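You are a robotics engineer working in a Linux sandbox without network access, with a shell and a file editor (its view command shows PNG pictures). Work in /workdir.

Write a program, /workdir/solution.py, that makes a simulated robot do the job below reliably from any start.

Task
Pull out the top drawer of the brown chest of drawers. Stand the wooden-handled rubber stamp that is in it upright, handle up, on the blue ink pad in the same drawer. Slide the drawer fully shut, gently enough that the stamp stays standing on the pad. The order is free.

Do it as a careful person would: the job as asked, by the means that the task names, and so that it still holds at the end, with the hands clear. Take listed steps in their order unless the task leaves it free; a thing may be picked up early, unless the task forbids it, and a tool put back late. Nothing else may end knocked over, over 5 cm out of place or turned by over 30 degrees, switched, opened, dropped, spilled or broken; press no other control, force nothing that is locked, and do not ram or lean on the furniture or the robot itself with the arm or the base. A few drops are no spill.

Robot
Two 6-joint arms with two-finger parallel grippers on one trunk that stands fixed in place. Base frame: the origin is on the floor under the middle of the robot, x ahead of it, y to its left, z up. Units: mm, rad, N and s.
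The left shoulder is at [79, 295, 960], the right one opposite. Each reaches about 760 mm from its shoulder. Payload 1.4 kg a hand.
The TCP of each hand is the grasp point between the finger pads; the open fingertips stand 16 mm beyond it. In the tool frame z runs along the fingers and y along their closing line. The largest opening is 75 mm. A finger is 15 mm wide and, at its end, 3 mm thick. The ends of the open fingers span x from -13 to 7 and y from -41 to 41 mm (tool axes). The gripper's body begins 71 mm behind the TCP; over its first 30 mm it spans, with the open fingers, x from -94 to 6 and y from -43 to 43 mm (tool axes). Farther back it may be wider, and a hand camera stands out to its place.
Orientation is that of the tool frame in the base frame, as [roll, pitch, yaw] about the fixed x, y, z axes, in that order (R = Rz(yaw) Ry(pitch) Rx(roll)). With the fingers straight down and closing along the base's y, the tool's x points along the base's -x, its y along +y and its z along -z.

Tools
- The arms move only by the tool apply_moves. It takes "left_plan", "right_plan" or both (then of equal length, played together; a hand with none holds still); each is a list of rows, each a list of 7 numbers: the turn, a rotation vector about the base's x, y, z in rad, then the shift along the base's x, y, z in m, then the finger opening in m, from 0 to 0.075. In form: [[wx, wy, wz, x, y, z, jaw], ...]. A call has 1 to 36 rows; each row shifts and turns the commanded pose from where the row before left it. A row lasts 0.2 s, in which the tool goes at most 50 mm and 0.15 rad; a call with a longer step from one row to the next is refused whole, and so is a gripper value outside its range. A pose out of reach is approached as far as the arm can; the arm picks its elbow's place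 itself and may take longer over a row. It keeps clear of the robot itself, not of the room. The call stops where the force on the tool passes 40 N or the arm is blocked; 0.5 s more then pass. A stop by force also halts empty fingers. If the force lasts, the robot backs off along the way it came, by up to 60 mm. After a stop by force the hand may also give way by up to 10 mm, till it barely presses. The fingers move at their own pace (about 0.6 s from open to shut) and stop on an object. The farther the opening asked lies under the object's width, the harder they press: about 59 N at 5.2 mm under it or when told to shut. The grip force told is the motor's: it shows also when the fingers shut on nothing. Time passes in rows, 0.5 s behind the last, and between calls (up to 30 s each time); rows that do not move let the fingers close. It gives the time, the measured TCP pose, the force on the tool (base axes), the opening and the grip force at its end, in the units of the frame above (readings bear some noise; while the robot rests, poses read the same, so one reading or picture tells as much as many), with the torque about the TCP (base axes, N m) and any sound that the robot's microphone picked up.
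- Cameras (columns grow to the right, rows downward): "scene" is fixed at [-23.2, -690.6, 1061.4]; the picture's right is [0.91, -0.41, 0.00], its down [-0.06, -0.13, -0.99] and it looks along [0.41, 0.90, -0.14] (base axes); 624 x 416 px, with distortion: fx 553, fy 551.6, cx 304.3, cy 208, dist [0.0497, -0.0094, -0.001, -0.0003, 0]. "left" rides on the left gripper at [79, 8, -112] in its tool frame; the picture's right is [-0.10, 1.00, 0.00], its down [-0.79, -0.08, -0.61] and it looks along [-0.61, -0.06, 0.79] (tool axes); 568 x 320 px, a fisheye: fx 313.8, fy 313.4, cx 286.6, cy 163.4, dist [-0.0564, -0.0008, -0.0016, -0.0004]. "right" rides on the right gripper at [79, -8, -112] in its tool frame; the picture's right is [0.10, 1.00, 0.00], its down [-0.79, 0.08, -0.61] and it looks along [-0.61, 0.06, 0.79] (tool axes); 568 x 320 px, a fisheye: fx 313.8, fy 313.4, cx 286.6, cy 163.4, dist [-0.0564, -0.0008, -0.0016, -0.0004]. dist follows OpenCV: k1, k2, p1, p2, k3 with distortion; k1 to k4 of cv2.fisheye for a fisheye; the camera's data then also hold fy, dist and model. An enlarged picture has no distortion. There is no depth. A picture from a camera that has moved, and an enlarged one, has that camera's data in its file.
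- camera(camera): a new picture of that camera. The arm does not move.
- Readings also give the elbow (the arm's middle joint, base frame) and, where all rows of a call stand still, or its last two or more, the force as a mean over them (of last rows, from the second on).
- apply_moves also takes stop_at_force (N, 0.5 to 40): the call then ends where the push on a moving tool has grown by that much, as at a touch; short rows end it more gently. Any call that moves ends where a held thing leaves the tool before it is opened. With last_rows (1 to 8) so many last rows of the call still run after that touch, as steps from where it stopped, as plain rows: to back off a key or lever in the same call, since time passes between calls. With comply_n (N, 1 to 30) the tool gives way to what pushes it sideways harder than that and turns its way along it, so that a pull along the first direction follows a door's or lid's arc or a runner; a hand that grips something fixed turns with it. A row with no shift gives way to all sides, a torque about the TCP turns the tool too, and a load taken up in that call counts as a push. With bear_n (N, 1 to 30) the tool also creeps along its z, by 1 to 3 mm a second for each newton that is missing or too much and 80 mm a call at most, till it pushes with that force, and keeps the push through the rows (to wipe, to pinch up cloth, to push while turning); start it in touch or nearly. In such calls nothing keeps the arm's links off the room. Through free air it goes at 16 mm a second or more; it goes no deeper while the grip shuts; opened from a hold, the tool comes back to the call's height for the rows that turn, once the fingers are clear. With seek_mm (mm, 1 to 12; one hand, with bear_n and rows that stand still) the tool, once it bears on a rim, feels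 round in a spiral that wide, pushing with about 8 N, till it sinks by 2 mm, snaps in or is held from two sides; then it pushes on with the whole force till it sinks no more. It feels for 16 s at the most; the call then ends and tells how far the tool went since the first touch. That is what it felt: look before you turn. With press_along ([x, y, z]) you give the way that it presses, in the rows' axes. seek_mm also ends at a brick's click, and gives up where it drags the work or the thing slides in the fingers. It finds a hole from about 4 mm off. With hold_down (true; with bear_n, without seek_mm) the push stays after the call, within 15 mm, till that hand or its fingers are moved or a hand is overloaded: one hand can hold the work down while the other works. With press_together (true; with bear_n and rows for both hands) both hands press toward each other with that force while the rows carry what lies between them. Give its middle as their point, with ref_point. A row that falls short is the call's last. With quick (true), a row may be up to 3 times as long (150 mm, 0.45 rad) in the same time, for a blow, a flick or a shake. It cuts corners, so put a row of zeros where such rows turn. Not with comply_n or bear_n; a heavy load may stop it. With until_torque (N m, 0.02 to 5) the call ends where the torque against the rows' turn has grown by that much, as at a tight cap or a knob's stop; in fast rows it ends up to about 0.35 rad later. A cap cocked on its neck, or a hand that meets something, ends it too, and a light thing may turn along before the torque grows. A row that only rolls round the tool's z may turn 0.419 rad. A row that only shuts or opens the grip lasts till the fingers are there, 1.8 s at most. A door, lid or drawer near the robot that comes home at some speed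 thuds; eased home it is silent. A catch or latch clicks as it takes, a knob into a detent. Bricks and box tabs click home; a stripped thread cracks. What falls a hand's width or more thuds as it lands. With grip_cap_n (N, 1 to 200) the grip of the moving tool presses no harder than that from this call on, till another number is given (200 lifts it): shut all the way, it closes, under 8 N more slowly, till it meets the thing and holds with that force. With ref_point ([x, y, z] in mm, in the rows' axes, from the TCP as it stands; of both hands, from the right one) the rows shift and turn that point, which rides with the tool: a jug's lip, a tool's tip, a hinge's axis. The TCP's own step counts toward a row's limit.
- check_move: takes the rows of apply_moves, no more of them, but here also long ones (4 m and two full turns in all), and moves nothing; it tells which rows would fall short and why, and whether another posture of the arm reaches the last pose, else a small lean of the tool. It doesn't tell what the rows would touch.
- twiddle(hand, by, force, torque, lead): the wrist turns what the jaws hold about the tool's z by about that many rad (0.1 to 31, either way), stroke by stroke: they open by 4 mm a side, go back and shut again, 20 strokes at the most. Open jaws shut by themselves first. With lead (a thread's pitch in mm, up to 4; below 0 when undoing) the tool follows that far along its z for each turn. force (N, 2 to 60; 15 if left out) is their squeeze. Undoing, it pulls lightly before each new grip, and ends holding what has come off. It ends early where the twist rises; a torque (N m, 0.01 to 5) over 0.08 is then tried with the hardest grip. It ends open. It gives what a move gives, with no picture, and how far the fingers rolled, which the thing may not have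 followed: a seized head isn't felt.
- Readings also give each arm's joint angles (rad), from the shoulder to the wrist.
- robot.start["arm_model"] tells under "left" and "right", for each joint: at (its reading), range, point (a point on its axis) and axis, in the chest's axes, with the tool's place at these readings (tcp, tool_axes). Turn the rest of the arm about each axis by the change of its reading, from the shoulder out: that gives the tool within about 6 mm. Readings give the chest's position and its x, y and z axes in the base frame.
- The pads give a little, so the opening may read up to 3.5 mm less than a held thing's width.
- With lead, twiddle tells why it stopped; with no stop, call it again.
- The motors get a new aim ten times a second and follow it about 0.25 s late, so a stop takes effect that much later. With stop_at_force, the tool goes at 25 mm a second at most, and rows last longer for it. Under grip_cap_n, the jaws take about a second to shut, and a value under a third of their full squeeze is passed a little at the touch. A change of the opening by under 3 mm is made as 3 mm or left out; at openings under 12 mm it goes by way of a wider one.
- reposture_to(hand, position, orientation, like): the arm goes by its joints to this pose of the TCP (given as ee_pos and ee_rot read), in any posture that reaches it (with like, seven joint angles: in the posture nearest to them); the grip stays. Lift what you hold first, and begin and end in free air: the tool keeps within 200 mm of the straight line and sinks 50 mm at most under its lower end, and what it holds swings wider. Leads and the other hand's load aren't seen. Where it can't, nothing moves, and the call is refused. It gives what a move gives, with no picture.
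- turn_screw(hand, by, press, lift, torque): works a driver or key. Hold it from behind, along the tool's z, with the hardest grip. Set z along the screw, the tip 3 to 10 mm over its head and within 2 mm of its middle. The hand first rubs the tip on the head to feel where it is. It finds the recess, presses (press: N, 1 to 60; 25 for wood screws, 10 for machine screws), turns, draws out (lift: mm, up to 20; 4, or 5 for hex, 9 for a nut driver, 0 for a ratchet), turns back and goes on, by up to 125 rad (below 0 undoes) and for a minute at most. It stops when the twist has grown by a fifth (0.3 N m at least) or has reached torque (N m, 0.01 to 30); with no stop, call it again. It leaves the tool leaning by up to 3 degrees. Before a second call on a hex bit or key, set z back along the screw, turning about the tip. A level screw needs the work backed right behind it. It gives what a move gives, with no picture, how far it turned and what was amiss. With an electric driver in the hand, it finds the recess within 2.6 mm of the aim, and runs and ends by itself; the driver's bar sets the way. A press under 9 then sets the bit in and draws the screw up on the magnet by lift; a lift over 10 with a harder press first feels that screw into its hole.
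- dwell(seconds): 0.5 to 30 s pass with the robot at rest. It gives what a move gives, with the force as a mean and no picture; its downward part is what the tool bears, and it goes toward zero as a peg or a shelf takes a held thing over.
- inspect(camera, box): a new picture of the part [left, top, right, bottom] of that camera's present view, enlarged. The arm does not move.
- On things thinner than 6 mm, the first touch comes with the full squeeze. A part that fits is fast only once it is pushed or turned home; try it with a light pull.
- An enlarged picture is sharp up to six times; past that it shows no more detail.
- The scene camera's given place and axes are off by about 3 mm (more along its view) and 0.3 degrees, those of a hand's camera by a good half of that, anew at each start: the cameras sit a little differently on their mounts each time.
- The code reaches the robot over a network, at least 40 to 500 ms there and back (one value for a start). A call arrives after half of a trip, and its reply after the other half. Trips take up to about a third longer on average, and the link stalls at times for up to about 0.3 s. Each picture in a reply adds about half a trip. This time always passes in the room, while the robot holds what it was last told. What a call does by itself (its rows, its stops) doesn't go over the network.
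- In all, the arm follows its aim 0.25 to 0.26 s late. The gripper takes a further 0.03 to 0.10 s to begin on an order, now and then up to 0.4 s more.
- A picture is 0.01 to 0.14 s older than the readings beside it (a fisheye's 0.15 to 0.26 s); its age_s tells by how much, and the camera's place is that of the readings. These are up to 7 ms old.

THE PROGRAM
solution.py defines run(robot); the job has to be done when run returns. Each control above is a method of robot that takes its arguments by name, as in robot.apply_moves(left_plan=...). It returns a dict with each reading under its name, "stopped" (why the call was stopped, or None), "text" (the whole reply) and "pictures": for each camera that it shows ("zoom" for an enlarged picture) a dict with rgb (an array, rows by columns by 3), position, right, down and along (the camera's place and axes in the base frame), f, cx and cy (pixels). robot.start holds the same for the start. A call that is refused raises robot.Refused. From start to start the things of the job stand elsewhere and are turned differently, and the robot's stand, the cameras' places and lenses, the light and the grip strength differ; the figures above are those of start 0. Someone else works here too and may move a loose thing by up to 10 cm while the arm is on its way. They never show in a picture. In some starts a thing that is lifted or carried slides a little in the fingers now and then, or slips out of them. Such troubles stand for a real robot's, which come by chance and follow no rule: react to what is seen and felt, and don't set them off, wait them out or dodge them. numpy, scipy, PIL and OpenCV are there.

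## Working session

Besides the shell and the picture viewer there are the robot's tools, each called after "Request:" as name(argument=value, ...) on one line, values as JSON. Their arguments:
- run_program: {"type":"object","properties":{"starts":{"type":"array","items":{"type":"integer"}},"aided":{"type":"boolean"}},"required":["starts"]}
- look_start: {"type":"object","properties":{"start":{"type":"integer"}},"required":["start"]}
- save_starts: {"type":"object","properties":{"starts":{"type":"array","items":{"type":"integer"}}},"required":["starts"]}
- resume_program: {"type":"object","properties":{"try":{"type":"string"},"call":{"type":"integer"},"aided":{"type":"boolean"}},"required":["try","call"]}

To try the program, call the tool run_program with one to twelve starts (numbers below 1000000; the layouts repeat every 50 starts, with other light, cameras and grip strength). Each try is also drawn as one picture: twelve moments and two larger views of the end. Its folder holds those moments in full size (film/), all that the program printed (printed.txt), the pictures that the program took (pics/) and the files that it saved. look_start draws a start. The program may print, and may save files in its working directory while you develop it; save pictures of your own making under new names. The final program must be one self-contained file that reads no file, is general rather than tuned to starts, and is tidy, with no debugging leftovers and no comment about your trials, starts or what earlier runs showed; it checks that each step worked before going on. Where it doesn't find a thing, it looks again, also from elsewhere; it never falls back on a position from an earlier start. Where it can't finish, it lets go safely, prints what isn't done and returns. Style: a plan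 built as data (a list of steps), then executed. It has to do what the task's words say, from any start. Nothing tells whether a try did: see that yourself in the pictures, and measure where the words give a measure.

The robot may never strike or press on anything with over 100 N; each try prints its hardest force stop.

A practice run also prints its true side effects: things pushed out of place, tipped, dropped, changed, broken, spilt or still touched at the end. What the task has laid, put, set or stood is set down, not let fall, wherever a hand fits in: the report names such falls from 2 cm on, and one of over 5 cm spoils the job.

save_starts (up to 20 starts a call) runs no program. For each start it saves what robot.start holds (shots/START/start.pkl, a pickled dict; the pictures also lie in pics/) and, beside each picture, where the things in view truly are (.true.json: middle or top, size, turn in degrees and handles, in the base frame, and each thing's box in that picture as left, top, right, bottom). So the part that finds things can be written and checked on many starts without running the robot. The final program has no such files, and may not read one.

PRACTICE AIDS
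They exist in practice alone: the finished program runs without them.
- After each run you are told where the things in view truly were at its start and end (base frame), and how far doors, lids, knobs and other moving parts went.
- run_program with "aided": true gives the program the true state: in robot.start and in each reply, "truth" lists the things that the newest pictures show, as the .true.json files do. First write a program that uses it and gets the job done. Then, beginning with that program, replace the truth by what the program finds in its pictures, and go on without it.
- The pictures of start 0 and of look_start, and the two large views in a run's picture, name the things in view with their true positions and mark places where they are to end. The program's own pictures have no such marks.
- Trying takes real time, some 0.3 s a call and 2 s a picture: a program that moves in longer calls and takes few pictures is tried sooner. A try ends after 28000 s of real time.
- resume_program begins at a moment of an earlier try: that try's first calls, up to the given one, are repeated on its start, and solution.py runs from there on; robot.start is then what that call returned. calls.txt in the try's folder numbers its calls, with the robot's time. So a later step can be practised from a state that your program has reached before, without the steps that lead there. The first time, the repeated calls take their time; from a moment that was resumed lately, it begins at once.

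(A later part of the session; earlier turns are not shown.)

```bash
cd /workdir/dev; ls -la; cat build.sh; wc -l p*.py dbg1.py; cat p1_core.py
```

```text
total 70504
drwxr-xr-x 2 agent agent     4096 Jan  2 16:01 .
drwxr-xr-x 7 agent agent     4096 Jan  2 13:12 ..
-rw-r--r-- 1 agent agent     4987 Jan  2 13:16 base.py
-rw-r--r-- 1 agent agent      181 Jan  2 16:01 build.sh
-rw-r--r-- 1 agent agent     1656 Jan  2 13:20 camlib.py
-rw-r--r-- 1 agent agent     1286 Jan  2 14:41 data.py
-rw-r--r-- 1 agent agent     1567 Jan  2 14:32 dbg0.py
-rw-r--r-- 1 agent agent     2057 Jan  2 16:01 dbg1.py
-rw-r--r-- 1 agent agent     1034 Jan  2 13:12 e1.py
-rw-r--r-- 1 agent agent     2753 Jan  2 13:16 e2.py
-rw-r--r-- 1 agent agent     1644 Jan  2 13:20 e3.py
-rw-r--r-- 1 agent agent     3928 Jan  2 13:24 e4.py
-rw-r--r-- 1 agent agent     2830 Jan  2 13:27 e5.py
-rw-r--r-- 1 agent agent     1218 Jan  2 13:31 e6.py
-rw-r--r-- 1 agent agent     1613 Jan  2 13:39 e7.py
-rw-r--r-- 1 agent agent     1779 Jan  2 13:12 kin.py
-rw-r--r-- 1 agent agent     1127 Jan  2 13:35 knob.py
-rw-r--r-- 1 agent agent 71658992 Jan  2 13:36 knobdata.pkl
-rw-r--r-- 1 agent agent   139581 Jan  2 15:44 kv.pkl
-rw-r--r-- 1 agent agent      967 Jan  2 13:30 lay.py
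-rw-r--r-- 1 agent agent     1851 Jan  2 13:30 layouts.json
-rw-r--r-- 1 agent agent      339 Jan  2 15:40 lib.py
-rw-r--r-- 1 agent agent      475 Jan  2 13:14 mont.py
-rw-r--r-- 1 agent agent    18471 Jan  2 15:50 old2_p3.py
-rw-r--r-- 1 agent agent    15767 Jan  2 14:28 old_p1.py
-rw-r--r-- 1 agent agent    11038 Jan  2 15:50 old_p2b.py
-rw-r--r-- 1 agent agent    11743 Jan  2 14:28 old_p3.py
-rw-r--r-- 1 agent agent    16441 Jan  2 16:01 p1_core.py
-rw-r--r-- 1 agent agent     4505 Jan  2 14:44 p2_view.py
-rw-r--r-- 1 agent agent     4977 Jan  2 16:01 p2a_chest.py
-rw-r--r-- 1 agent agent     1303 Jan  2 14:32 p2b_stub.py
-rw-r--r-- 1 agent agent    14119 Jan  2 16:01 p2b_things.py
-rw-r--r-- 1 agent agent    29460 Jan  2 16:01 p3_job.py
-rw-r--r-- 1 agent agent      104 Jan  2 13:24 quiet.py
-rw-r--r-- 1 agent agent      864 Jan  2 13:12 t1.py
-rw-r--r-- 1 agent agent      897 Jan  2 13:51 t10.py
-rw-r--r-- 1 agent agent      465 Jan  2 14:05 t11.py
-rw-r--r-- 1 agent agent     1667 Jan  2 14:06 t12.py
-rw-r--r-- 1 agent agent     1440 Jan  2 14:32 t13.py
-rw-r--r-- 1 agent agent      398 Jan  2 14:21 t14.py
-rw-r--r-- 1 agent agent      926 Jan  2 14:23 t15.py
-rw-r--r-- 1 agent agent      339 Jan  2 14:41 t16.py
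-rw-r--r-- 1 agent agent     1906 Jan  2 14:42 t17.py
-rw-r--r-- 1 agent agent      483 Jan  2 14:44 t18.py
-rw-r--r-- 1 agent agent     1190 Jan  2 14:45 t19.py
-rw-r--r-- 1 agent agent      932 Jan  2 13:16 t2.py
-rw-r--r-- 1 agent agent     1319 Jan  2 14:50 t20.py
-rw-r--r-- 1 agent agent      486 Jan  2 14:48 t21.py
-rw-r--r-- 1 agent agent     1110 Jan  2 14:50 t22.py
-rw-r--r-- 1 agent agent     1509 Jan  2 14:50 t23.py
-rw-r--r-- 1 agent agent     1271 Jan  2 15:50 t24.py
-rw-r--r-- 1 agent agent      963 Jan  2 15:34 t25.py
-rw-r--r-- 1 agent agent      959 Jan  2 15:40 t26.py
-rw-r--r-- 1 agent agent     1776 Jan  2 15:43 t27.py
-rw-r--r-- 1 agent agent      996 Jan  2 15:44 t28.py
-rw-r--r-- 1 agent agent      343 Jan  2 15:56 t29.py
-rw-r--r-- 1 agent agent     1431 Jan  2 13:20 t3.py
-rw-r--r-- 1 agent agent      521 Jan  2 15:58 t30.py
-rw-r--r-- 1 agent agent     1364 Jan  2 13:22 t4.py
-rw-r--r-- 1 agent agent      497 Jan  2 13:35 t5.py
-rw-r--r-- 1 agent agent     1160 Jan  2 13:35 t6.py
-rw-r--r-- 1 agent agent     2008 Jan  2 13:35 t7.py
-rw-r--r-- 1 agent agent     1136 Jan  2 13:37 t8.py
-rw-r--r-- 1 agent agent     1112 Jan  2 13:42 t9.py
-rw-r--r-- 1 agent agent      460 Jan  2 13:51 x1.py
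-rw-r--r-- 1 agent agent     1651 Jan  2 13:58 x2.py
-rw-r--r-- 1 agent agent     2905 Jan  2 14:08 x3.py
-rw-r--r-- 1 agent agent      736 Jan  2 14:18 x4.py
-rw-r--r-- 1 agent agent     1224 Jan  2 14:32 x5.py
cd /workdir/dev; cat p1_core.py p2_view.py p2a_chest.py p2b_things.py p3_job.py dbg1.py "$@" > ../solution.py; python -c "import ast;ast.parse(open('/workdir/solution.py').read())"
  372 p1_core.py
   92 p2_view.py
   94 p2a_chest.py
   37 p2b_stub.py
  286 p2b_things.py
  604 p3_job.py
   37 dbg1.py
 1522 total
"""Open the top drawer, stand the rubber stamp on the ink pad in it and shut the drawer again.

Lengths are in mm and angles in rad. The chest's frame has its origin on the floor, midway under
the top knobs of the shut drawer, with u into the chest, v to the left and z up.
"""
from collections import Counter
from contextlib import suppress
from dataclasses import dataclass, replace
from itertools import combinations, permutations, product

import cv2
import numpy as np
from scipy.optimize import least_squares, minimize
from scipy.sparse.csgraph import shortest_path
from scipy.spatial.transform import Rotation


class Trouble(Exception):
    """A step did not do what it should."""


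# ---------------------------------------------------------------- geometry

UP = np.array([0.0, 0.0, 1.0])


def turn(axis, angle):
    """Rotation matrices about axis 0, 1 or 2, for an angle or an array of them."""
    i, j = (axis + 1) % 3, (axis + 2) % 3
    rot = np.zeros(np.shape(angle) + (3, 3))
    rot[..., axis, axis] = 1
    rot[..., i, i] = rot[..., j, j] = np.cos(angle)
    rot[..., j, i], rot[..., i, j] = np.sin(angle), -np.sin(angle)
    return rot


def attitudes(yaws, tilts, leans=(0,)):
    """Tool orientations for all these degrees of yaw, forward tilt and sideways lean."""
    yaw, tilt, lean = np.radians(list(product(yaws, tilts, leans))).T
    return turn(2, yaw) @ turn(1, np.pi - tilt) @ turn(0, lean)


def rotvec(rot):
    return Rotation.from_matrix(rot).as_rotvec()


def rotmat(vector):
    return Rotation.from_rotvec(vector).as_matrix()


def spins(rots):
    """The rotation vectors that lead from each orientation to the next."""
    return rotvec(rots[1:] @ np.swapaxes(rots[:-1], 1, 2))


def norm(vectors):
    return np.linalg.norm(vectors, axis=-1)


def unit(vectors):
    return vectors / norm(vectors)[..., None]


def half_turns(angle):
    """The angle, less whole half turns."""
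    return (angle + np.pi / 2) % np.pi - np.pi / 2


def box_gaps(points, boxes):
    """Distance of each point to the nearest box (x0, x1, y0, y1, z0, z1); below zero inside."""
    gaps = np.full(points.shape[:-1], np.inf)
    for box in np.array(boxes, float).reshape(-1, 6):
        over = np.maximum(box[::2] - points, points - box[1::2])
        gaps = np.minimum(gaps, norm(np.maximum(over, 0)) + np.minimum(over.max(-1), 0))
    return gaps


# ---------------------------------------------------------------- the robot's build

SHOULDERS = {"left": np.array([60.0, 300, 960]), "right": np.array([60.0, -300, 960])}
OFFSET, UPPER_ARM, FOREARM, FOREARM_BEND, WRIST_LINK = 20.0, 264.0, 252.26, 1.3306, 74.0
TCP_TO_WRIST = np.array([-44.0, 0, -166.3])
FLANGE = turn(1, np.pi / 2)
JOINT_LOW = np.array([-2.0, -1.53, 0.43, -1.53, -1.4, -2.05])
JOINT_HIGH = np.array([2.0, 2.05, 3.05, 1.53, 1.4, 2.05])
JOINT_STIFFNESS = np.array([80, 80, 80, 11, 10, 10]) * 1e3
JOINT_LAG = np.array([3.2, 9, 7, 5, 6.5, 4.5]) / 1e3
PARKED = np.array([0, -0.6, 1.9, 1.35, 0, 0])
STAND = [(-200, 166, -433, 433, 795, 860), (-200, 60, -120, 120, 0, 795),
         (-110, 0, -80, 30, 860, 1800), (0, 125, 240, 360, 860, 1010),
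         (0, 125, -360, -240, 860, 1010)]
OPEN = 75.0

# Balls (x, y, z, radius) that cover the tool. A finger's y counts from its inner face.
FINGER_BALLS = np.array([(4, 2, 13, 3), (-6, 2, 13, 3), (3, 3, 0, 4), (-19, 3, 0, 4),
                         (1, 6, -20, 7), (-18, 6, -20, 7), (-36, 6, -20, 7),
                         (-2, 10, -42, 11), (-32, 10, -42, 11), (-64, 10, -42, 11),
                         (-4, 12, -60, 14), (-32, 12, -60, 14), (-60, 12, -60, 14),
                         (-88, 12, -60, 14)], float)
HAND_BALLS = np.array([(x, y, -83, 24) for x in (-80, -45, -10) for y in (-25, 25)]
                      + [(-44, 0, z, 35) for z in (-115, -150, -180)]
                      + [(10, 0, -120, 15), (35, 0, -120, 15), (58, 0, -120, 15),
                         (85, 0, -120, 29)], float)
ARM_RADIUS = 42.0


def linkage(hand, q):
    """TCP, tool orientation and points along the links for joint angles q."""
    swing, lift, elbow, pitch, side, roll = np.moveaxis(q, -1, 0)
    plane = turn(2, swing)
    fore = lift + elbow - np.pi / 2
    wrist_frame = plane @ turn(1, fore + pitch)
    shoulder = SHOULDERS[hand] + OFFSET * plane[..., 0]
    middle = shoulder + UPPER_ARM * (plane @ turn(1, lift))[..., 2]
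    end = middle + FOREARM * (plane @ turn(1, fore + FOREARM_BEND))[..., 2]
    wrist = end + WRIST_LINK * wrist_frame[..., 0]
    rot = wrist_frame @ turn(2, side) @ turn(0, roll) @ FLANGE
    links = [shoulder + (middle - shoulder) * t for t in (0.7, 1)]
    links += [middle + (end - middle) * t for t in (0.25, 0.5, 0.75, 1)]
    links += [end + 40 * wrist_frame[..., 2], wrist + 62 * wrist_frame[..., 2]]
    return wrist - rot @ TCP_TO_WRIST, rot, np.stack(links, -2)


def joints_for(hand, tcp, rot):
    """Joint angles for tool poses; NaN where the arm is too short."""
    x, y, z = np.moveaxis(tcp + rot @ TCP_TO_WRIST - SHOULDERS[hand], -1, 0)
    swing = np.arctan2(y, x)
    local = turn(2, -swing) @ rot @ FLANGE.T
    pitch = (np.arctan2(-local[..., 2, 0], local[..., 0, 0]) + np.pi / 2) % (2 * np.pi) - np.pi / 2
    out, up = np.hypot(x, y) - OFFSET - WRIST_LINK * np.cos(pitch), z + WRIST_LINK * np.sin(pitch)
    cosine = (out ** 2 + up ** 2 - UPPER_ARM ** 2 - FOREARM ** 2) / (2 * UPPER_ARM * FOREARM)
    bend = np.arccos(np.where(abs(cosine) <= 1, cosine, np.nan))
    lift = np.arctan2(out, up) - np.arctan2(FOREARM * np.sin(bend), UPPER_ARM + FOREARM * cosine)
    elbow = bend + np.pi / 2 - FOREARM_BEND
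    return np.stack([swing, lift, elbow, pitch - lift - elbow + np.pi / 2,
                     np.arcsin(np.clip(local[..., 1, 0], -1, 1)),
                     np.arctan2(-local[..., 1, 2], local[..., 1, 1])], -1)


def joint_room(q):
    """How far the nearest joint is from its limit."""
    return np.nan_to_num(np.minimum(q - JOINT_LOW, JOINT_HIGH - q).min(-1), nan=-1)


def arm_balls(hand, q, jaw):
    """Centres and radii of balls that cover the arm and its tool."""
    tcp, rot, links = linkage(hand, q)
    finger = FINGER_BALLS + [0, jaw / 2, 0, 0]
    tool = np.vstack([finger, finger * [1, -1, 1, 1], HAND_BALLS])
    centres = tcp[..., None, :] + tool[:, :3] @ np.swapaxes(rot, -1, -2)
    return (np.concatenate([centres, links], -2),
            np.r_[tool[:, 3], [ARM_RADIUS] * links.shape[-2]])


def springiness(hand, q, direction):
    """How far the joints (rad) and the TCP (mm) yield per newton along a direction."""
    nudged = linkage(hand, q[..., None, :] + 1e-4 * np.eye(6))[0]
    levers = (nudged - linkage(hand, q)[0][..., None, :]) @ direction / 1e-4
    return levers / JOINT_STIFFNESS, (levers ** 2 / JOINT_STIFFNESS).sum(-1)


# ---------------------------------------------------------------- the chest's build

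KNOB_V, KNOB_ROWS, KNOB_SIZE = 201.0, (831.0, 632.0, 419.0, 191.0), 34.0
FACE_U, INNER_U, INNER_V, FLOOR_Z, TRAVEL = 25.0, 58.0, 335.0, 769.0, 343.0
CARCASS = [(12, 560, -405, 405, 926, 950), (25, 560, -400, 400, 0, 740),
           (25, 560, 350, 400, 0, 930), (25, 560, -400, -350, 0, 930)]
SURROUNDINGS = [(35, 560, -405, 405, 950, 1040), (10, 560, -900, -465, 0, 1800)]
DRAWER = [(25, 43, -378, 378, 740, 925), (43, 58, -350, 350, 740, 895),
          (43, 500, 335, 350, 740, 895), (43, 500, -350, -335, 740, 895),
          (43, 500, -350, 350, 740, FLOOR_Z), (485, 500, -350, 350, 740, 925)]
KNOBS = [(-8, 25, v - 17, v + 17, KNOB_ROWS[0] - 17, KNOB_ROWS[0] + 17) for v in (KNOB_V, -KNOB_V)]


@dataclass(frozen=True)
class Chest:
    """Where the chest stands and how far its top drawer is out."""
    x: float
    y: float
    yaw: float
    out: float = 0.0

    @property
    def axes(self):
        return turn(2, self.yaw)

    @property
    def inward(self):
        return self.axes[:, 0]

    def to_base(self, points):
        return np.asarray(points, float) @ self.axes.T + [self.x, self.y, 0]

    def from_base(self, points):
        return (points - np.array([self.x, self.y, 0])) @ self.axes

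    def drawn_out(self, boxes):
        return [(u0 - self.out, u1 - self.out, *rest) for u0, u1, *rest in boxes]

    def obstacles(self):
        return CARCASS + SURROUNDINGS + self.drawn_out(DRAWER + KNOBS)

    def free_travel(self):
        """How far the drawer can come out and still keep off the robot's stand."""
        front = [(FACE_U, v, 830) for v in np.linspace(-378, 378, 64)]
        front += [(-8, v + side, 830) for v in (KNOB_V, -KNOB_V) for side in (-17, 17)]
        outs = np.arange(TRAVEL + 1)
        points = self.to_base(front) - outs[:, None, None] * self.inward
        return outs[np.minimum.accumulate(box_gaps(points, STAND).min(1)) > 14].max()


# ---------------------------------------------------------------- moving an arm

class Arm:
    """One arm. `goal` holds the angles that its soft joints should have, `aim` what they were told."""

    def __init__(self, job, hand):
        self.job, self.hand, self.jaw = job, hand, OPEN
        self.goal = self.aim = self.joints
        self.camera = HandView(job.readings["pictures"][hand], *self.pose, OPEN)

    def read(self, name):
        return np.array(self.job.readings[f"{self.hand}_{name}"], float)

    @property
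    def pose(self):
        return self.read("ee_pos"), Rotation.from_euler("xyz", self.read("ee_rot")).as_matrix()

    @property
    def joints(self):
        return joints_for(self.hand, *self.pose)

    @property
    def other(self):
        return next(arm for arm in self.job.arms if arm is not self)

    def clearance(self, q, boxes=None, jaw=None):
        """The least gap to the robot's stand and to boxes in the chest's frame."""
        centres, radii = arm_balls(self.hand, q, self.jaw if jaw is None else jaw)
        gaps = box_gaps(centres, STAND)
        if self.job.chest:
            boxes = self.job.obstacles() if boxes is None else boxes
            gaps = np.minimum(gaps, box_gaps(self.job.chest.from_base(centres), boxes))
        return (gaps - radii).min(-1)

    def gap_to(self, q, other_q):
        """The least gap to the other arm."""
        centres, radii = arm_balls(self.hand, q, OPEN)
        gaps = np.full(centres.shape[:-1], np.inf)
        for centre, radius in zip(*arm_balls(self.other.hand, other_q, OPEN)):
            if radius > 20 or radius < 4:
                gaps = np.minimum(gaps, norm(centres - centre) - radius)
        return (gaps - radii).min(-1)

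    def ease(self, tcp, rot, boxes=None, jaw=OPEN):
        """Spare room at tool poses, in mm; joints near their limits count as little room."""
        q = joints_for(self.hand, tcp, rot)
        room = np.array(200 * (joint_room(q) - 0.03))
        ok = room > 0
        room[ok] = np.minimum(room[ok], np.minimum(self.clearance(q[ok], boxes, jaw),
                                                   self.gap_to(q[ok], PARKED) - 15))
        return room

    def spaced(self, corners, step, spin=0.14):
        """Joint angles on straight lines through the corners, `step` mm and `spin` apart at most."""
        path = [corners[0]]
        for here, there in zip(corners, corners[1:]):
            tcps, rots, _ = linkage(self.hand, np.linspace(here, there, 21))
            pace = max(norm(np.diff(tcps, axis=0)).max() / step, norm(spins(rots)).max() / spin)
            path += list(np.linspace(here, there, int(20 * pace) + 2)[1:])

    def command(self, aims, step=48, pause=0):
        """Take the aim through these joint angles. Raises Trouble if the arm is stopped."""
        aims = np.clip(aims, JOINT_LOW - 0.02, JOINT_HIGH + 0.02)
        if np.isnan(aims).any():
            raise Trouble(f"the {self.hand} arm does not reach that far")
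        tcps, rots, _ = linkage(self.hand, self.spaced([self.aim, *aims], step))
        steps = np.c_[spins(rots), np.diff(tcps, axis=0) / 1e3].tolist() + [[0.0] * 6] * pause
        rows = [row + [self.jaw / 1e3] for row in steps]
        self.aim = aims[-1]
        for first in range(0, len(rows), 36):
            reply = self.job.call("apply_moves", **{f"{self.hand}_plan": rows[first:first + 36]})
            stop = reply["stopped"] or next((key for key in reply if "out of reach" in key), None)
            if stop:
                self.goal = self.aim = self.joints
                raise Trouble(f"the {self.hand} arm was stopped ({stop})")

    def trace(self, path):
        """Take the joints along a path, with the aim ahead of each by its friction."""
        sense, aims = np.clip((self.aim - self.joints) / JOINT_LAG, -1, 1), []
        for before, q in zip(path, path[1:]):
            sense = np.clip(sense + (q - before) / 0.002, -1, 1)
            aims.append(q + sense * JOINT_LAG)
        self.goal = path[-1]
        self.command(aims, pause=1)

    def route(self, target):
        """Joint waypoints around the obstacles, from a lazily checked random roadmap."""
        other_q = self.other.joints

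        def room(q):
            return np.minimum(self.clearance(q), self.gap_to(q, other_q) - 15)

        start = self.joints
        need = min(18, room(start) - 2, room(target) - 2)
        rng = self.job.rng
        nodes = (start + (target - start) * rng.integers(0, 3, (600, 1)) / 2
                 + rng.normal(size=(600, 6)) * rng.uniform(0.05, 0.5, (600, 1)))
        nodes = nodes[joint_room(nodes) > 0.05]
        nodes = np.vstack([start, target, PARKED, nodes[room(nodes) > max(need, 0) + 8][:120]])
        cost = norm((nodes[:, None] - nodes) * [2, 2, 2, 1, 1, 0.7]) + 0.2
        checked = set()
        for _ in range(1500):
            before = shortest_path(cost, indices=1, return_predecessors=True)[1]
            if before[0] < 0:
                break
            way = [0]
            while way[-1] != 1:
                way.append(before[way[-1]])
            for a, b in zip(way, way[1:]):
                if (a, b) not in checked:
                    if room(np.linspace(nodes[a], nodes[b], int(cost[a, b] * 25))).min() < need:
                        cost[a, b] = cost[b, a] = 0
                        break
                    checked.add((a, b))
            else:
                return [nodes[i] for i in way for _ in range(1 if i < 2 else 2)]
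        raise Trouble(f"the {self.hand} arm has no clear way")

    def park(self, swing=0.0):
        parked = PARKED + swing * np.eye(6)[0]
        if abs(self.joints - parked).max() > 0.15:
            self.trace(self.spaced(self.route(parked), 32, 0.11))

    def travel(self, tcp, rot):
        """Go to a pose by any clear way, with the other arm parked."""
        self.other.park()
        self.trace(self.spaced(self.route(joints_for(self.hand, tcp, rot)), 32, 0.11))

    def glide(self, tcps, rot=None, step=12):
        """Go straight through one or more points, turning evenly to `rot` on the way."""
        start, start_rot = self.pose
        tcps = np.vstack([start, tcps])
        spin = rotvec((linkage(self.hand, self.goal)[1] if rot is None else rot) @ start_rot.T)
        along = np.r_[0, np.cumsum(norm(np.diff(tcps, axis=0)) + 1e-6)]
        share = np.linspace(0, 1, int(max(along[-1] / step, norm(spin) / 0.08)) + 2)
        path = np.transpose([np.interp(share * along[-1], along, column) for column in tcps.T])
        self.trace(joints_for(self.hand, path, rotmat(share[:, None] * spin) @ start_rot))

    def settle(self, tolerance=2.0):
        """Lead the joints on until the tool rests at its goal."""
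        for _ in range(3):
            miss, lead = self.goal - self.joints, self.aim - self.joints
            distance = norm(linkage(self.hand, self.goal)[0] - self.pose[0])
            if distance < tolerance:
                return
            if distance > 25 or abs(lead).max() > 0.12:
                raise Trouble(f"something holds the {self.hand} hand back")
            lead = np.sign(miss) * np.maximum(JOINT_LAG, np.sign(miss) * lead)
            self.command([np.where(abs(miss) > 0.0015, self.goal + lead, self.aim)], pause=1)

    def relax(self):
        """Take the strain out of the joints, so that the tool stays put when it lets go."""
        self.command([self.joints], step=12)
        self.goal = self.joints

    def grip(self, jaw):
        """Move the fingers; gives the opening that they end at."""
        self.jaw = jaw
        self.command([self.aim], pause=1)
        return float(self.read("grip_width"))
```

```bash
cd /workdir/dev; cat p3_job.py
```

```text
# ---------------------------------------------------------------- the job

CARRY_Z = FLOOR_Z + HEAD_Z + 38
GRASP_JAW, BACK_OFF = 66.0, 55.0
GRASP_TURNS = np.swapaxes(attitudes(range(0, 360, 10), range(-60, 71, 10)), 1, 2)
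SOLE = slab(58, 26, -HEAD_Z)


@dataclass(frozen=True)
class Hold:
    """A way to take the drawer: by which part, and the tool's pose there with the drawer shut."""
    kind: str
    arm: Arm
    tcp: np.ndarray
    rot: np.ndarray
    drawback: float

    @property
    def width(self):
        return {"rim": INNER_U - FACE_U, "knob": KNOB_SIZE, "face": 0}[self.kind]

    @property
    def back_off(self):
        return {"rim": 72, "knob": 55, "face": 40}[self.kind]

    @property
    def jaw(self):
        return OPEN if self.width else 0.0


@dataclass(frozen=True)
class Move:
    """A way to move the stamp: its pose in the tool frame, where it goes, and the joints' path."""
    arm: Arm
    grasp: Pose
    goal: Pose
    path: np.ndarray


def tool_for(stamp, grasp):
    """The TCP and orientation of a tool that holds the stamp so; either may be many poses."""
    rot = stamp.rot @ np.swapaxes(grasp.rot, -1, -2)
    return stamp.place - rot @ grasp.place, rot


def differs(pose, other, distance):
    return norm(pose.place - other.place) > distance or abs(half_turns(norm(rotvec(pose.rot @ other.rot.T)))) > 0.25


class Job:
    """What is known of the scene, and the steps of the job."""

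    def __init__(self, robot):
        self.robot, self.readings = robot, robot.start
        self.rng = np.random.default_rng(0)
        self.chest = self.stamp = self.pad = self.tape = self.held = self.engaged = None
        self.clicked, self.setbacks, self.placings = False, 0, 0
        self.arms = [Arm(self, hand) for hand in SHOULDERS]

    def call(self, name, **arguments):
        try:
            reply = getattr(self.robot, name)(**arguments)
        except self.robot.Refused as refusal:
            raise Trouble(f"the robot refused a call ({refusal})") from refusal
        if "left_ee_pos" in reply:
            self.readings = reply
        self.clicked |= "click" in str(reply.get("heard"))
        return reply

    def whim(self, count=None):
        """Noise on the merits of choices, so that a step is tried another way after a setback."""
        return self.rng.normal(0, min(2 * self.setbacks, 5), count)

    def obstacles(self, with_stamp=True):
        def box(place, radius, top):
            u, v, _ = self.chest.from_base(place)
            return u - radius, u + radius, v - radius, v + radius, FLOOR_Z, top

        boxes = self.chest.obstacles()
        if self.tape is not None:
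            boxes.append(box(self.tape, 45, FLOOR_Z + 70))
        if with_stamp and self.stamp and not self.held:
            boxes.append(box(self.stamp.place, 16, self.stamp.place[2] + 13))
        return boxes

    def release(self):
        """Open the hand that is at work and back it off the way its fingers point."""
        (arm, jaw, distance), self.engaged = self.engaged, None
        arm.grip(jaw)
        self.held = None
        tcp, rot = arm.pose
        arm.glide(tcp - distance * rot[:, 2], step=10)

    def let_go(self):
        """Leave things safely after a setback: a stamp that is still in the hand is set down."""
        if self.held and self.held.arm.read("grip_width") > HEAD_SIZE / 2:
            with suppress(Trouble):
                self.set_down(self.held.arm.pose[0][2] - (CARRY_Z - FLOOR_Z - HEAD_Z))
        if self.engaged:
            with suppress(Trouble):
                self.engaged[0].relax()
            with suppress(Trouble):
                self.release()

    def withdraw(self):
        for arm in sorted(self.arms, key=lambda arm: -abs(arm.joints - PARKED).max()):
            arm.park()

    # ------------------------------------------------------------ the drawer

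    def locate_chest(self):
        """Find the chest from the start, then make sure of it with the arms drawn back."""
        views = [KnobView(View(picture)) for picture in self.robot.start["pictures"].values()]
        chest, support = find_chest(views)
        for swing in (0, -0.5, 0.5):
            self.chest = chest if support > 4.5 else None
            for arm in self.arms:
                arm.park(swing)
            for camera in ("scene", *SHOULDERS):
                views.append(KnobView(View(self.call("camera", camera=camera)["pictures"][camera])))
            chest, support = find_chest(views)
            if support > 6 + len(views) / 2:
                self.chest = chest
                return
        raise Trouble("too few of its knobs are in sight")

    def holds(self, shutting):
        """The drawer can be taken by the rim of its front, pulled by a knob or pushed."""
        chest = self.chest
        for arm in self.arms:
            for v, tilt in product(range(-280, 281, 40), (0, 20)):
                for rot in chest.axes @ attitudes([-90, 90], [tilt]):
                    yield Hold("rim", arm, chest.to_base([(FACE_U + INNER_U) / 2, v, 892]), rot, tilt / 2)
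            for rot in chest.axes @ attitudes([0], [64, 74]):
                if shutting:
                    for v, z in product((-300, -120, -60, 0, 60, 120, 300), (830, 860, 890)):
                        yield Hold("face", arm, chest.to_base([FACE_U - 16, v, z]), rot, -40)
                else:
                    for v in (KNOB_V, -KNOB_V):
                        yield Hold("knob", arm, chest.to_base([2, v, KNOB_ROWS[0] - 2]), rot, 0)

    def best_hold(self, target):
        """The hold that takes the drawer farthest toward `target`, and how far that is."""
        chest, options = self.chest, []
        outs = np.linspace(chest.out, target, 25)
        push = -chest.inward if target else chest.inward
        for hold in self.holds(shutting=not target):
            arm, tcps = hold.arm, hold.tcp - outs[:, None] * chest.inward
            ways_in = tcps - np.outer([0, 0.5, 1], hold.back_off * hold.rot[:, 2])[:, None]
            if arm.ease(ways_in[:, 0], hold.rot, jaw=hold.jaw).min() < (2 if hold.width else -4):
                continue
            room = arm.ease(ways_in, hold.rot, CARCASS + SURROUNDINGS, hold.jaw).min(0)
            q = joints_for(arm.hand, tcps, hold.rot)
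            strained = q + 24 * springiness(arm.hand, q, push)[0]
            count = np.cumprod((room > 5) & (joint_room(strained) > 0)
                               & (arm.clearance(strained, [], hold.width) > -8)).sum()
            if count > 1:
                merit = (abs(outs[count - 1] - chest.out) + min(room[:count].min(), 25)
                         - hold.drawback - 2 * abs(q[0] - arm.joints).max() + self.whim())
                options.append((merit, hold, outs[count - 1]))
        return max(options, key=lambda option: option[0], default=(0, None, chest.out))[1:]

    def knob_offset(self, arm, knob):
        """How far, across the drawer's front, the hand's camera sees the knob from its place."""
        view, inward = self.picture(arm), self.chest.inward
        rays = view.rays(np.vstack([knob_spots(view, (20, 23, 26, 30))[:, :2], (0, 0)]))
        seen = view.place + rays * ((knob - view.place) @ inward / (rays @ inward))[:, None]
        offset = min(seen - knob, key=norm)
        if norm(offset) > 80:
            raise Trouble("the knob is not in sight")
        return offset

    def take_drawer(self, hold):
        """Bring the hand to its hold. Gives the TCP's place with the drawer shut."""
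        arm, drawn = hold.arm, self.chest.out * self.chest.inward
        tcp, back = hold.tcp - drawn, -hold.back_off * hold.rot[:, 2]
        arm.jaw = hold.jaw
        arm.travel(tcp + back, hold.rot)
        arm.settle(3)
        if hold.kind == "knob":
            tcp = tcp + self.knob_offset(arm, tcp)
        self.engaged = arm, hold.jaw, hold.back_off
        arm.glide([tcp + 0.8 * back, tcp], step=8)
        if hold.kind == "face":
            return hold.tcp
        arm.settle(4)
        if abs(arm.grip(0) - hold.width) > 6:
            raise Trouble(f"the fingers missed the drawer's {hold.kind}")
        return arm.pose[0] + drawn

    def slide(self, hold, origin, distance, force):
        """Slide the drawer out (in, below zero), leading the soft joints by a force of that sign.

        Gives the force that it took.
        """
        arm, inward, stop = hold.arm, self.chest.inward, self.chest.out + distance
        outs = np.linspace(self.chest.out, stop, 4)[1:]
        q = joints_for(arm.hand, origin - outs[:, None] * inward, hold.rot)
        lead, give = springiness(arm.hand, q, -inward)
        try:
            arm.command(q + force * lead, step=8)
        finally:
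            self.chest = replace(self.chest, out=(origin - arm.pose[0]) @ inward)
        return force + (stop - self.chest.out) / give[-1]

    def ease_out(self, hold, origin, force):
        """Pull a little harder at a time, until the drawer stays at its stop."""
        enough = min(force + 8, 34)
        while force < enough:
            if self.chest.out > TRAVEL + 40:
                raise Trouble("the drawer did not come with the hand")
            force = self.slide(hold, origin, 0, force + 2.5)

    def ease_home(self, hold, origin, force):
        """Push a little harder at a time, until the catch has taken and the drawer stays."""
        while force > -36 and self.chest.out > -40:
            before = self.chest.out
            force = self.slide(hold, origin, 0, force - 2)
            push = -hold.arm.read("force") @ self.chest.inward
            if self.clicked and (push > 24 or before - self.chest.out < 2):
                return
        raise Trouble("the drawer's catch did not take")

    def move_drawer(self, hold, target):
        """Take hold, slide the drawer to the target in stretches and let go of it."""
        origin = self.take_drawer(hold)
        self.stamp = self.pad = self.tape = None
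        sense, stop = 1 if target > max(self.chest.out, 0) else -1, np.clip(target, 22, TRAVEL - 10)
        force = 9.0 * sense
        while sense * (stop - self.chest.out) > 6:
            if abs(force) > 32:
                raise Trouble("the drawer does not slide")
            stretch = min(abs(stop - self.chest.out), 50, 2.5 * (36 - abs(force)))
            force = self.slide(hold, origin, sense * stretch, force)
        if target == 0:
            self.ease_home(hold, origin, force)
        elif target == TRAVEL:
            self.ease_out(hold, origin, force)
        hold.arm.relax()
        measured = (origin - hold.arm.pose[0]) @ self.chest.inward - 3 * sense
        self.chest = replace(self.chest, out=target if target in (0, TRAVEL) else measured)
        self.release()

    def open_drawer(self):
        target = self.chest.free_travel()
        for _ in range(4):
            hold, reach = self.best_hold(target) if self.chest.out < target - 15 else (None, 0)
            if reach < self.chest.out + 15:
                break
            print('hold', hold.kind, hold.arm.hand, self.chest.from_base(hold.tcp), hold.rot[:, 2], reach)
            self.move_drawer(hold, reach)
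        if self.chest.out < TRAVEL / 2:
            raise Trouble("no hand can pull it far enough")

    def shut_drawer(self):
        for _ in range(4):
            hold, reach = self.best_hold(0)
            if hold:
                print('hold', hold.kind, hold.arm.hand, self.chest.from_base(hold.tcp), hold.rot[:, 2], reach)
                self.move_drawer(hold, reach)
                if reach == 0:
                    return
        raise Trouble("no hand can push it home")

    # ------------------------------------------------------------ looking

    def picture(self, arm):
        reply = self.call("camera", camera=arm.hand)
        return HandView(reply["pictures"][arm.hand], *arm.pose, float(arm.read("grip_width")))

    def look(self, arm, stamp=None):
        return Sight(self.picture(arm), self.chest, stamp)

    def in_sight(self, arm, tcps, rots, points):
        """Which of the points the arm's camera would see from each of these tool poses."""
        chest, eyes = self.chest, tcps + rots @ arm.camera.mount
        lines = (points - eyes[:, None]) @ chest.axes
        ranges = free_range(chest.from_base(eyes)[:, None], unit(lines), chest.obstacles())
        return arm.camera.would_show(tcps, rots, points) & (ranges > norm(lines))

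    def face(self, points, aims, distances, worth=1.0, steep=0.0):
        """Take a camera to where it sees the most points. Gives its arm and the points in sight."""
        rots = attitudes(range(-135, 136, 15), (-35, -20, -5, 10, 25, 40))
        lines, options = np.outer(distances, [-0.34, 0, 0.94]), []
        for arm in self.arms:
            tcps = aims[:, None, None] - np.einsum("rij,dj->dri", rots, lines + arm.camera.mount)
            poses = np.broadcast_to(rots, tcps.shape + (3,))
            ok = arm.ease(tcps, poses) > 20
            tcps, poses = tcps[ok], poses[ok]
            shown = self.in_sight(arm, tcps, poses, points)
            effort = abs(joints_for(arm.hand, tcps, poses) - arm.joints).max(-1)
            spans = tcps + poses @ arm.camera.mount - points.mean(0)
            merit = ((shown * worth).mean(-1) * (1 - 0.08 * effort + 0.01 * self.whim(len(tcps)))
                     * (300 * abs(spans[:, 2]) / norm(spans) ** 2) ** steep)
            options += zip(merit, [arm] * len(merit), tcps, poses, shown)
        if not options:
            raise Trouble("no hand can look there")
        _, arm, tcp, rot, shown = max(options, key=lambda option: option[0])
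        arm.jaw = OPEN
        arm.travel(tcp, rot)
        return arm, shown

    def look_closely(self, place):
        middle = np.r_[place[:2], (place[2] + FLOOR_Z) / 2]
        ring = middle + 75 * turn(2, np.arange(12) * np.pi / 6)[..., 0]
        points = np.vstack([ring, (ring + middle) / 2, (ring + 2 * place) / 3])
        return self.look(self.face(points, points[:24:2], (220, 280, 340), steep=0.25)[0])

    def resting(self, stamp):
        """The stamp's pose made level, on the pad if it is over it and else on the drawer's floor."""
        on_pad = self.pad and (abs(self.pad.own(stamp.place)[:2]) < FELT_SIZE / 2).all()
        return STAMP.at_rest(stamp, PAD_HEIGHT if on_pad else 0)

    def survey(self):
        """Look over the drawer from one place after another, and closely at whatever is spotted."""
        chest = self.chest
        cells = chest.to_base([(u - chest.out, v, FLOOR_Z + 20) for v in range(-315, 316, 35)
                               for u in range(80, int(chest.out) + 110, 35)])
        worth, hints, found, tapes = np.ones(len(cells)), {PAD: [], STAMP: []}, {}, []
        self.stamp = self.pad = None

        def scan(sight):
            place = sight.tape_measure()
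            if place is not None:
                tapes.append((norm(place - sight.view.place), *place))
                self.tape = np.array(min(tapes)[1:])
            return sight.everything()

        for count in range(7):
            arm, shown = self.face(cells, cells[::7], (300, 380), worth)
            worth = worth * np.where(shown, 0.1, 1)
            for thing, fit in scan(self.look(arm)).items():
                hints[thing] = sorted(hints[thing] + [fit], key=lambda fit: fit.quality)
            for thing in (PAD, STAMP):
                if count and hints[thing] and thing not in found:
                    fits = scan(self.look_closely(hints[thing].pop().pose.place))
                    print('close', thing.name, {k.name: round(f.quality, 2) for k, f in fits.items()})
                    if thing in fits and fits[thing].quality > 0.75 - 0.04 * count:
                        found[thing] = fits[thing].pose
                        if PAD in fits and fits[PAD].quality > 0.8:
                            found[PAD] = fits[PAD].pose
            if len(found) == 2:
                self.pad = PAD.at_rest(found[PAD])
                self.stamp = self.resting(found[STAMP])
                return
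        raise Trouble(f"the {(PAD if STAMP in found else STAMP).name} is nowhere in sight")

    # ------------------------------------------------------------ planning the stamp's moves

    def grasp_room(self, arm, stamp, grasps):
        """Spare room for taking or leaving the stamp with each of these grasps."""
        tcps, rots = tool_for(stamp, grasps)
        boxes = self.obstacles(with_stamp=False)
        room = arm.ease(tcps, rots, boxes, GRASP_JAW).clip(None, 30)
        for shift in ((CARRY_Z - stamp.place[2]) * UP, -BACK_OFF * rots[..., 2]):
            ok = room > 0
            room[ok] = np.minimum(room[ok], arm.ease((tcps + shift)[ok], rots[ok], boxes, GRASP_JAW))
        return room

    def takes(self, arm):
        """The grasps with which this arm can take the stamp, their room and their drawbacks."""
        stamp = self.stamp
        if self.held:
            grasp = self.held.grasp
            return replace(grasp, rot=grasp.rot[None]), np.array([30.0]), np.zeros(1)
        grasps = Pose(np.array([-3.0, 0, 0 if stamp.rot[2, 2] > 0.7 else 9]), GRASP_TURNS)
        room = self.grasp_room(arm, stamp, grasps)
        grasps = replace(grasps, rot=grasps.rot[room > 0])
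        tcps, rots = tool_for(stamp, grasps)
        hidden = 1 - self.in_sight(arm, tcps, rots, stamp.carry(np.outer((0, -20, -45), UP))).mean(-1)
        effort = abs(joints_for(arm.hand, tcps, rots) - arm.joints).max(-1)
        slant = np.degrees(np.arccos(-grasps.rot[:, 2, 2]))
        return grasps, room[room > 0], (25 * hidden + 2 * effort + 0.15 * slant + 0.3 * (slant - 35).clip(0)
                                        + self.whim(len(tcps)))

    def pad_goals(self):
        """Poses of the stamp on the felt, each with its drawback; the far side may be out of reach."""
        place = self.pad.place + HEAD_Z * UP
        return [(40 * abs(askew) + shift, Pose(place - shift * self.chest.inward, turn(2, self.pad.yaw + askew + flip)))
                for askew, flip, shift in product((0, -0.17, 0.17, -0.34, 0.34), (0, np.pi), (0, 10))]

    def floor_goals(self):
        """Poses on the drawer's floor from which the stamp is easier to take to the pad."""
        chest, pad = self.chest, self.pad
        spots = chest.to_base([(u - chest.out, v, FLOOR_Z + HEAD_Z) for v in range(-250, 251, 50)
                               for u in range(115, int(chest.out), 40)])
        spots = spots[(abs(pad.own(spots)) > [105, 158, np.inf]).any(1)]
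        if self.tape is not None:
            spots = spots[norm(spots - self.tape) > 120]
        onward = np.zeros(len(spots))
        for arm in self.arms:
            grasps = Pose(np.array([-3.0, 0, 0]), GRASP_TURNS)
            room = self.grasp_room(arm, Pose(pad.place + HEAD_Z * UP, pad.rot), grasps)
            grasps = replace(grasps, rot=grasps.rot[room > 0])
            for i, spot in enumerate(spots):
                both = np.minimum(room[room > 0], self.grasp_room(arm, Pose(spot, pad.rot), grasps))
                onward[i] = max(onward[i], both.max(initial=0))
        merit = onward - 0.02 * norm(spots - pad.place)
        return [(20 * abs(half_turns(askew)) - merit[i], Pose(spots[i], turn(2, pad.yaw + askew)))
                for i in np.argsort(-merit)[:8] if onward[i] > 0 for askew in np.arange(12) * np.pi / 6]

    def carry_path(self, arm, grasp, goal, need):
        """The joints' path for a low carry that keeps the arm and the stamp clear, if there is one."""
        start, boxes = self.stamp, self.obstacles(with_stamp=False)
        walls = [box for box in boxes if box[5] > FLOOR_Z]
        here, there = (np.r_[pose.place[:2], CARRY_Z] for pose in (start, goal))
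        short = rotvec(goal.rot @ start.rot.T) + 1e-9
        for spin, detour in product((short, short - 2 * np.pi * unit(short)), (0, -50, 50, -100, 100)):
            count = int(max((norm(there - here) + 2 * abs(detour)) / 12, norm(spin) / 0.08)) + 2
            share = np.linspace(0, 1, count)[:, None]
            heads = here + share * (there - here) + np.sin(np.pi * share) * detour * self.chest.inward
            turns = rotmat(share * spin) @ start.rot
            tcps, rots = tool_for(Pose(heads, turns), grasp)
            gaps = box_gaps(self.chest.from_base(heads - 50 * turns[..., 2]), walls)
            if (gaps.min() > min(45, gaps[0] - 1, gaps[-1] - 1)
                    and arm.ease(tcps, rots, boxes, HEAD_SIZE).min() > need):
                return joints_for(arm.hand, tcps, rots)
        return None

    def best_move(self):
        """The best move onto the pad, else to a better place on the floor."""
        takes = {arm: self.takes(arm) for arm in ([self.held.arm] if self.held else self.arms)}
        for goals in (self.pad_goals, self.floor_goals):
            options = []
            for (drawback, goal), (arm, (grasps, room, drawbacks)) in product(goals(), takes.items()):
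                room = np.minimum(room, self.grasp_room(arm, goal, grasps))
                merit = room - drawback - drawbacks - 2 * norm(rotvec(goal.rot @ self.stamp.rot.T))
                options += [(merit[i], room[i], arm, replace(grasps, rot=grasps.rot[i]), goal)
                            for i in np.flatnonzero(room > 0)]
            for merit, room, arm, grasp, goal in sorted(options, key=lambda option: -option[0])[:100]:
                path = self.carry_path(arm, grasp, goal, 0.7 * min(room, 15) - 8 * bool(self.held))
                if path is not None:
                    print('move', arm.hand, goals.__name__, 'merit', round(merit), 'room', round(room), 'z', tool_for(self.stamp, grasp)[1][:, 2], tool_for(goal, grasp)[1][:, 2], self.chest.from_base(goal.place), round(np.degrees(half_turns(goal.yaw - self.pad.yaw))))
                    return Move(arm, grasp, goal, path)
        raise Trouble("no hand can take the stamp to the pad")

    # ------------------------------------------------------------ moving the stamp

    def see_stamp(self, arm, guess, reach):
        """The stamp's pose as this hand's camera has it; the guess, if the drawer hides it."""
        sight = self.look(arm, guess)
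        fit = sight.follow(STAMP, guess, reach)
        print('see_stamp', round(fit.match, 2), round(fit.shown, 2), fit.pose.place - guess.place)
        if fit.shown < 0.3:
            return guess
        if fit.match < 0.6:
            fit = sight.search(STAMP)
            if not fit or fit.quality < 0.55:
                raise Trouble("the stamp is not where it was")
        return Pose(fit.pose.place, STAMP.at_rest(fit.pose).rot)

    def see_held_stamp(self):
        """Measure anew how the stamp sits in the fingers. Gives the picture."""
        arm, grasp = self.held.arm, self.held.grasp
        if abs(arm.read("grip_width") - HEAD_SIZE) > 8:
            raise Trouble("the stamp slipped from the fingers")
        tcp, rot = arm.pose
        self.stamp = Pose(tcp + rot @ grasp.place, rot @ grasp.rot)
        sight = self.look(arm, self.stamp)
        fit = sight.in_hand(self.stamp)
        print('held', round(fit.match, 2), round(fit.shown, 2), (fit.pose.place - self.stamp.place) @ rot, np.degrees(rotvec(fit.pose.rot @ self.stamp.rot.T) @ rot))
        if fit.quality > 0.4:
            self.stamp = fit.pose
            self.held = replace(self.held, grasp=Pose((fit.pose.place - tcp) @ rot, rot.T @ fit.pose.rot))
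        sight.hide_behind(self.stamp)
        return sight

    def see_pad(self, sight, guess):
        """The pad's pose as this picture has it; the guess, if too little of it is in sight."""
        fit = sight.follow(PAD, guess, 30)
        print('see_pad', round(fit.match, 2), round(fit.shown, 2), fit.pose.place - guess.place)
        if fit.shown < 0.15:
            return guess
        if fit.match < 0.6:
            fit = sight.search(PAD)
            if not fit or fit.match < 0.6:
                raise Trouble("the ink pad is not where it was")
        return PAD.at_rest(fit.pose)

    def take_stamp(self):
        for _ in range(3):
            move, planned = self.best_move(), self.stamp
            arm, (tcp, rot) = move.arm, tool_for(planned, move.grasp)
            arm.jaw = GRASP_JAW
            arm.travel(tcp - BACK_OFF * rot[:, 2], rot)
            arm.settle(3)
            seen = self.see_stamp(arm, planned, 45)
            if not differs(seen, planned, 30):
                break
            self.stamp = self.resting(seen)
        self.engaged = arm, GRASP_JAW, BACK_OFF
        tcp = seen.place - rot @ move.grasp.place
        arm.glide(tcp - 40 * rot[:, 2], rot, step=8)
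        for _ in range(3):
            arm.glide(tcp, rot, step=8)
            arm.settle()
            expected, seen = seen, self.see_stamp(arm, seen, 15)
            if norm(seen.place - expected.place) > 20:
                raise Trouble("the stamp has moved")
            tcp = seen.place - rot @ move.grasp.place
            if norm(tcp - arm.pose[0]) < 3.5:
                break
        if abs(arm.grip(0) - HEAD_SIZE) > 5:
            raise Trouble("the fingers missed the stamp's head")
        if norm(self.pad.place - seen.place) < 120:
            self.pad = PAD.at_rest(replace(self.pad, place=self.pad.place + seen.place - planned.place))
        tcp, rot = arm.pose
        self.held = replace(move, grasp=Pose(move.grasp.place, rot.T @ seen.rot))
        arm.glide(tcp + (CARRY_Z - planned.place[2]) * UP, step=6)
        self.see_held_stamp()

    def set_down(self, height):
        """Lower the stamp until it bears; the TCP should then be at about this height."""
        arm = self.held.arm
        place = arm.pose[0]
        while place[2] > height - 25:
            place = place - 5 * UP
            arm.glide(place, step=3)
            if arm.pose[0][2] - place[2] > (4 if place[2] < height + 3 else 8):
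                return
        raise Trouble("the stamp did not touch down")

    def put_stamp(self):
        arm = self.held.arm
        for _ in range(3):
            move, planned = self.best_move(), Pose(*tool_for(self.stamp, self.held.grasp))
            before = Pose(*tool_for(move.goal, self.held.grasp))
            arm.trace(np.vstack([arm.joints, move.path]))
            arm.settle()
            sight, goal = self.see_held_stamp(), move.goal
            if goal.place[2] > FLOOR_Z + HEAD_Z + 1:
                expected, self.pad = self.pad, self.see_pad(sight, self.pad)
                goal = replace(goal, place=goal.place + self.pad.place - expected.place)
            tool = Pose(*tool_for(goal, self.held.grasp))
            if not differs(tool, before, 20):
                break
        arm.glide([np.r_[tool.place[:2], arm.pose[0][2]], tool.place + 10 * UP], tool.rot, step=4)
        arm.settle()
        self.set_down(tool.place[2])
        arm.relax()
        self.stamp = goal
        self.release()

    def check_stamp(self):
        """Look from above whether the stamp is upright, with its sole on the felt."""
        if self.stamp.place[2] < FLOOR_Z + HEAD_Z + 1:
            raise Trouble("the stamp had to be set down on the way")
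        self.placings += 1
        sight = self.look_closely(self.stamp.place)
        fit = sight.follow(STAMP, self.stamp, 45)
        print('check', round(fit.match, 2), round(fit.shown, 2), round(fit.oddity, 1), fit.pose.place - self.stamp.place, np.degrees(fit.pose.rot[:2, 2]))
        if fit.match < 0.6 or fit.shown < 0.3 or fit.pose.rot[2, 2] < 0.97:
            raise Trouble("the stamp does not stand where it was put")
        sight.hide_behind(fit.pose)
        pad = self.see_pad(sight, PAD.at_rest(replace(self.pad, place=self.pad.place + fit.pose.place - self.stamp.place)))
        sole = fit.pose.carry(SOLE)
        print('RESULT', pad.own(sole.mean(0)), (abs(pad.own(sole)[:, :2]) - FELT_SIZE / 2).max())
        if (abs(pad.own(sole)[:, :2]) - FELT_SIZE / 2).max() > 3 * self.placings:
            raise Trouble("the stamp overhangs the felt")
        self.clicked = False


@dataclass(frozen=True)
class Step:
    """A step of the plan; after a setback the plan goes on from `back` steps before it."""
    what: str
    action: object
    tries: int
    back: int = 0


PLAN = [
    Step("find the chest of drawers", Job.locate_chest, tries=2),
    Step("pull out the top drawer", Job.open_drawer, tries=4),
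    Step("find the stamp and the ink pad", Job.survey, tries=3),
    Step("pick up the stamp", Job.take_stamp, tries=5, back=1),
    Step("stand the stamp on the pad", Job.put_stamp, tries=4, back=2),
    Step("see that the stamp stands on the felt", Job.check_stamp, tries=5, back=3),
    Step("slide the drawer shut", Job.shut_drawer, tries=4),
    Step("take the hands clear", Job.withdraw, tries=2),
]


def run(robot):
    job, failures, index = Job(robot), Counter(), 0
    while index < len(PLAN):
        step = PLAN[index]
        try:
            step.action(job)
            index += 1
        except Trouble as trouble:
            print(f"Could not {step.what}: {trouble}.")
            job.let_go()
            job.setbacks += 1
            failures[step] += 1
            if failures[step] == step.tries:
                with suppress(Trouble):
                    job.withdraw()
                print("Not done:", "; ".join(step.what for step in PLAN[index - step.back:]))
                return
            index -= step.back
    print("The stamp stands on the ink pad and the drawer is shut.")
```

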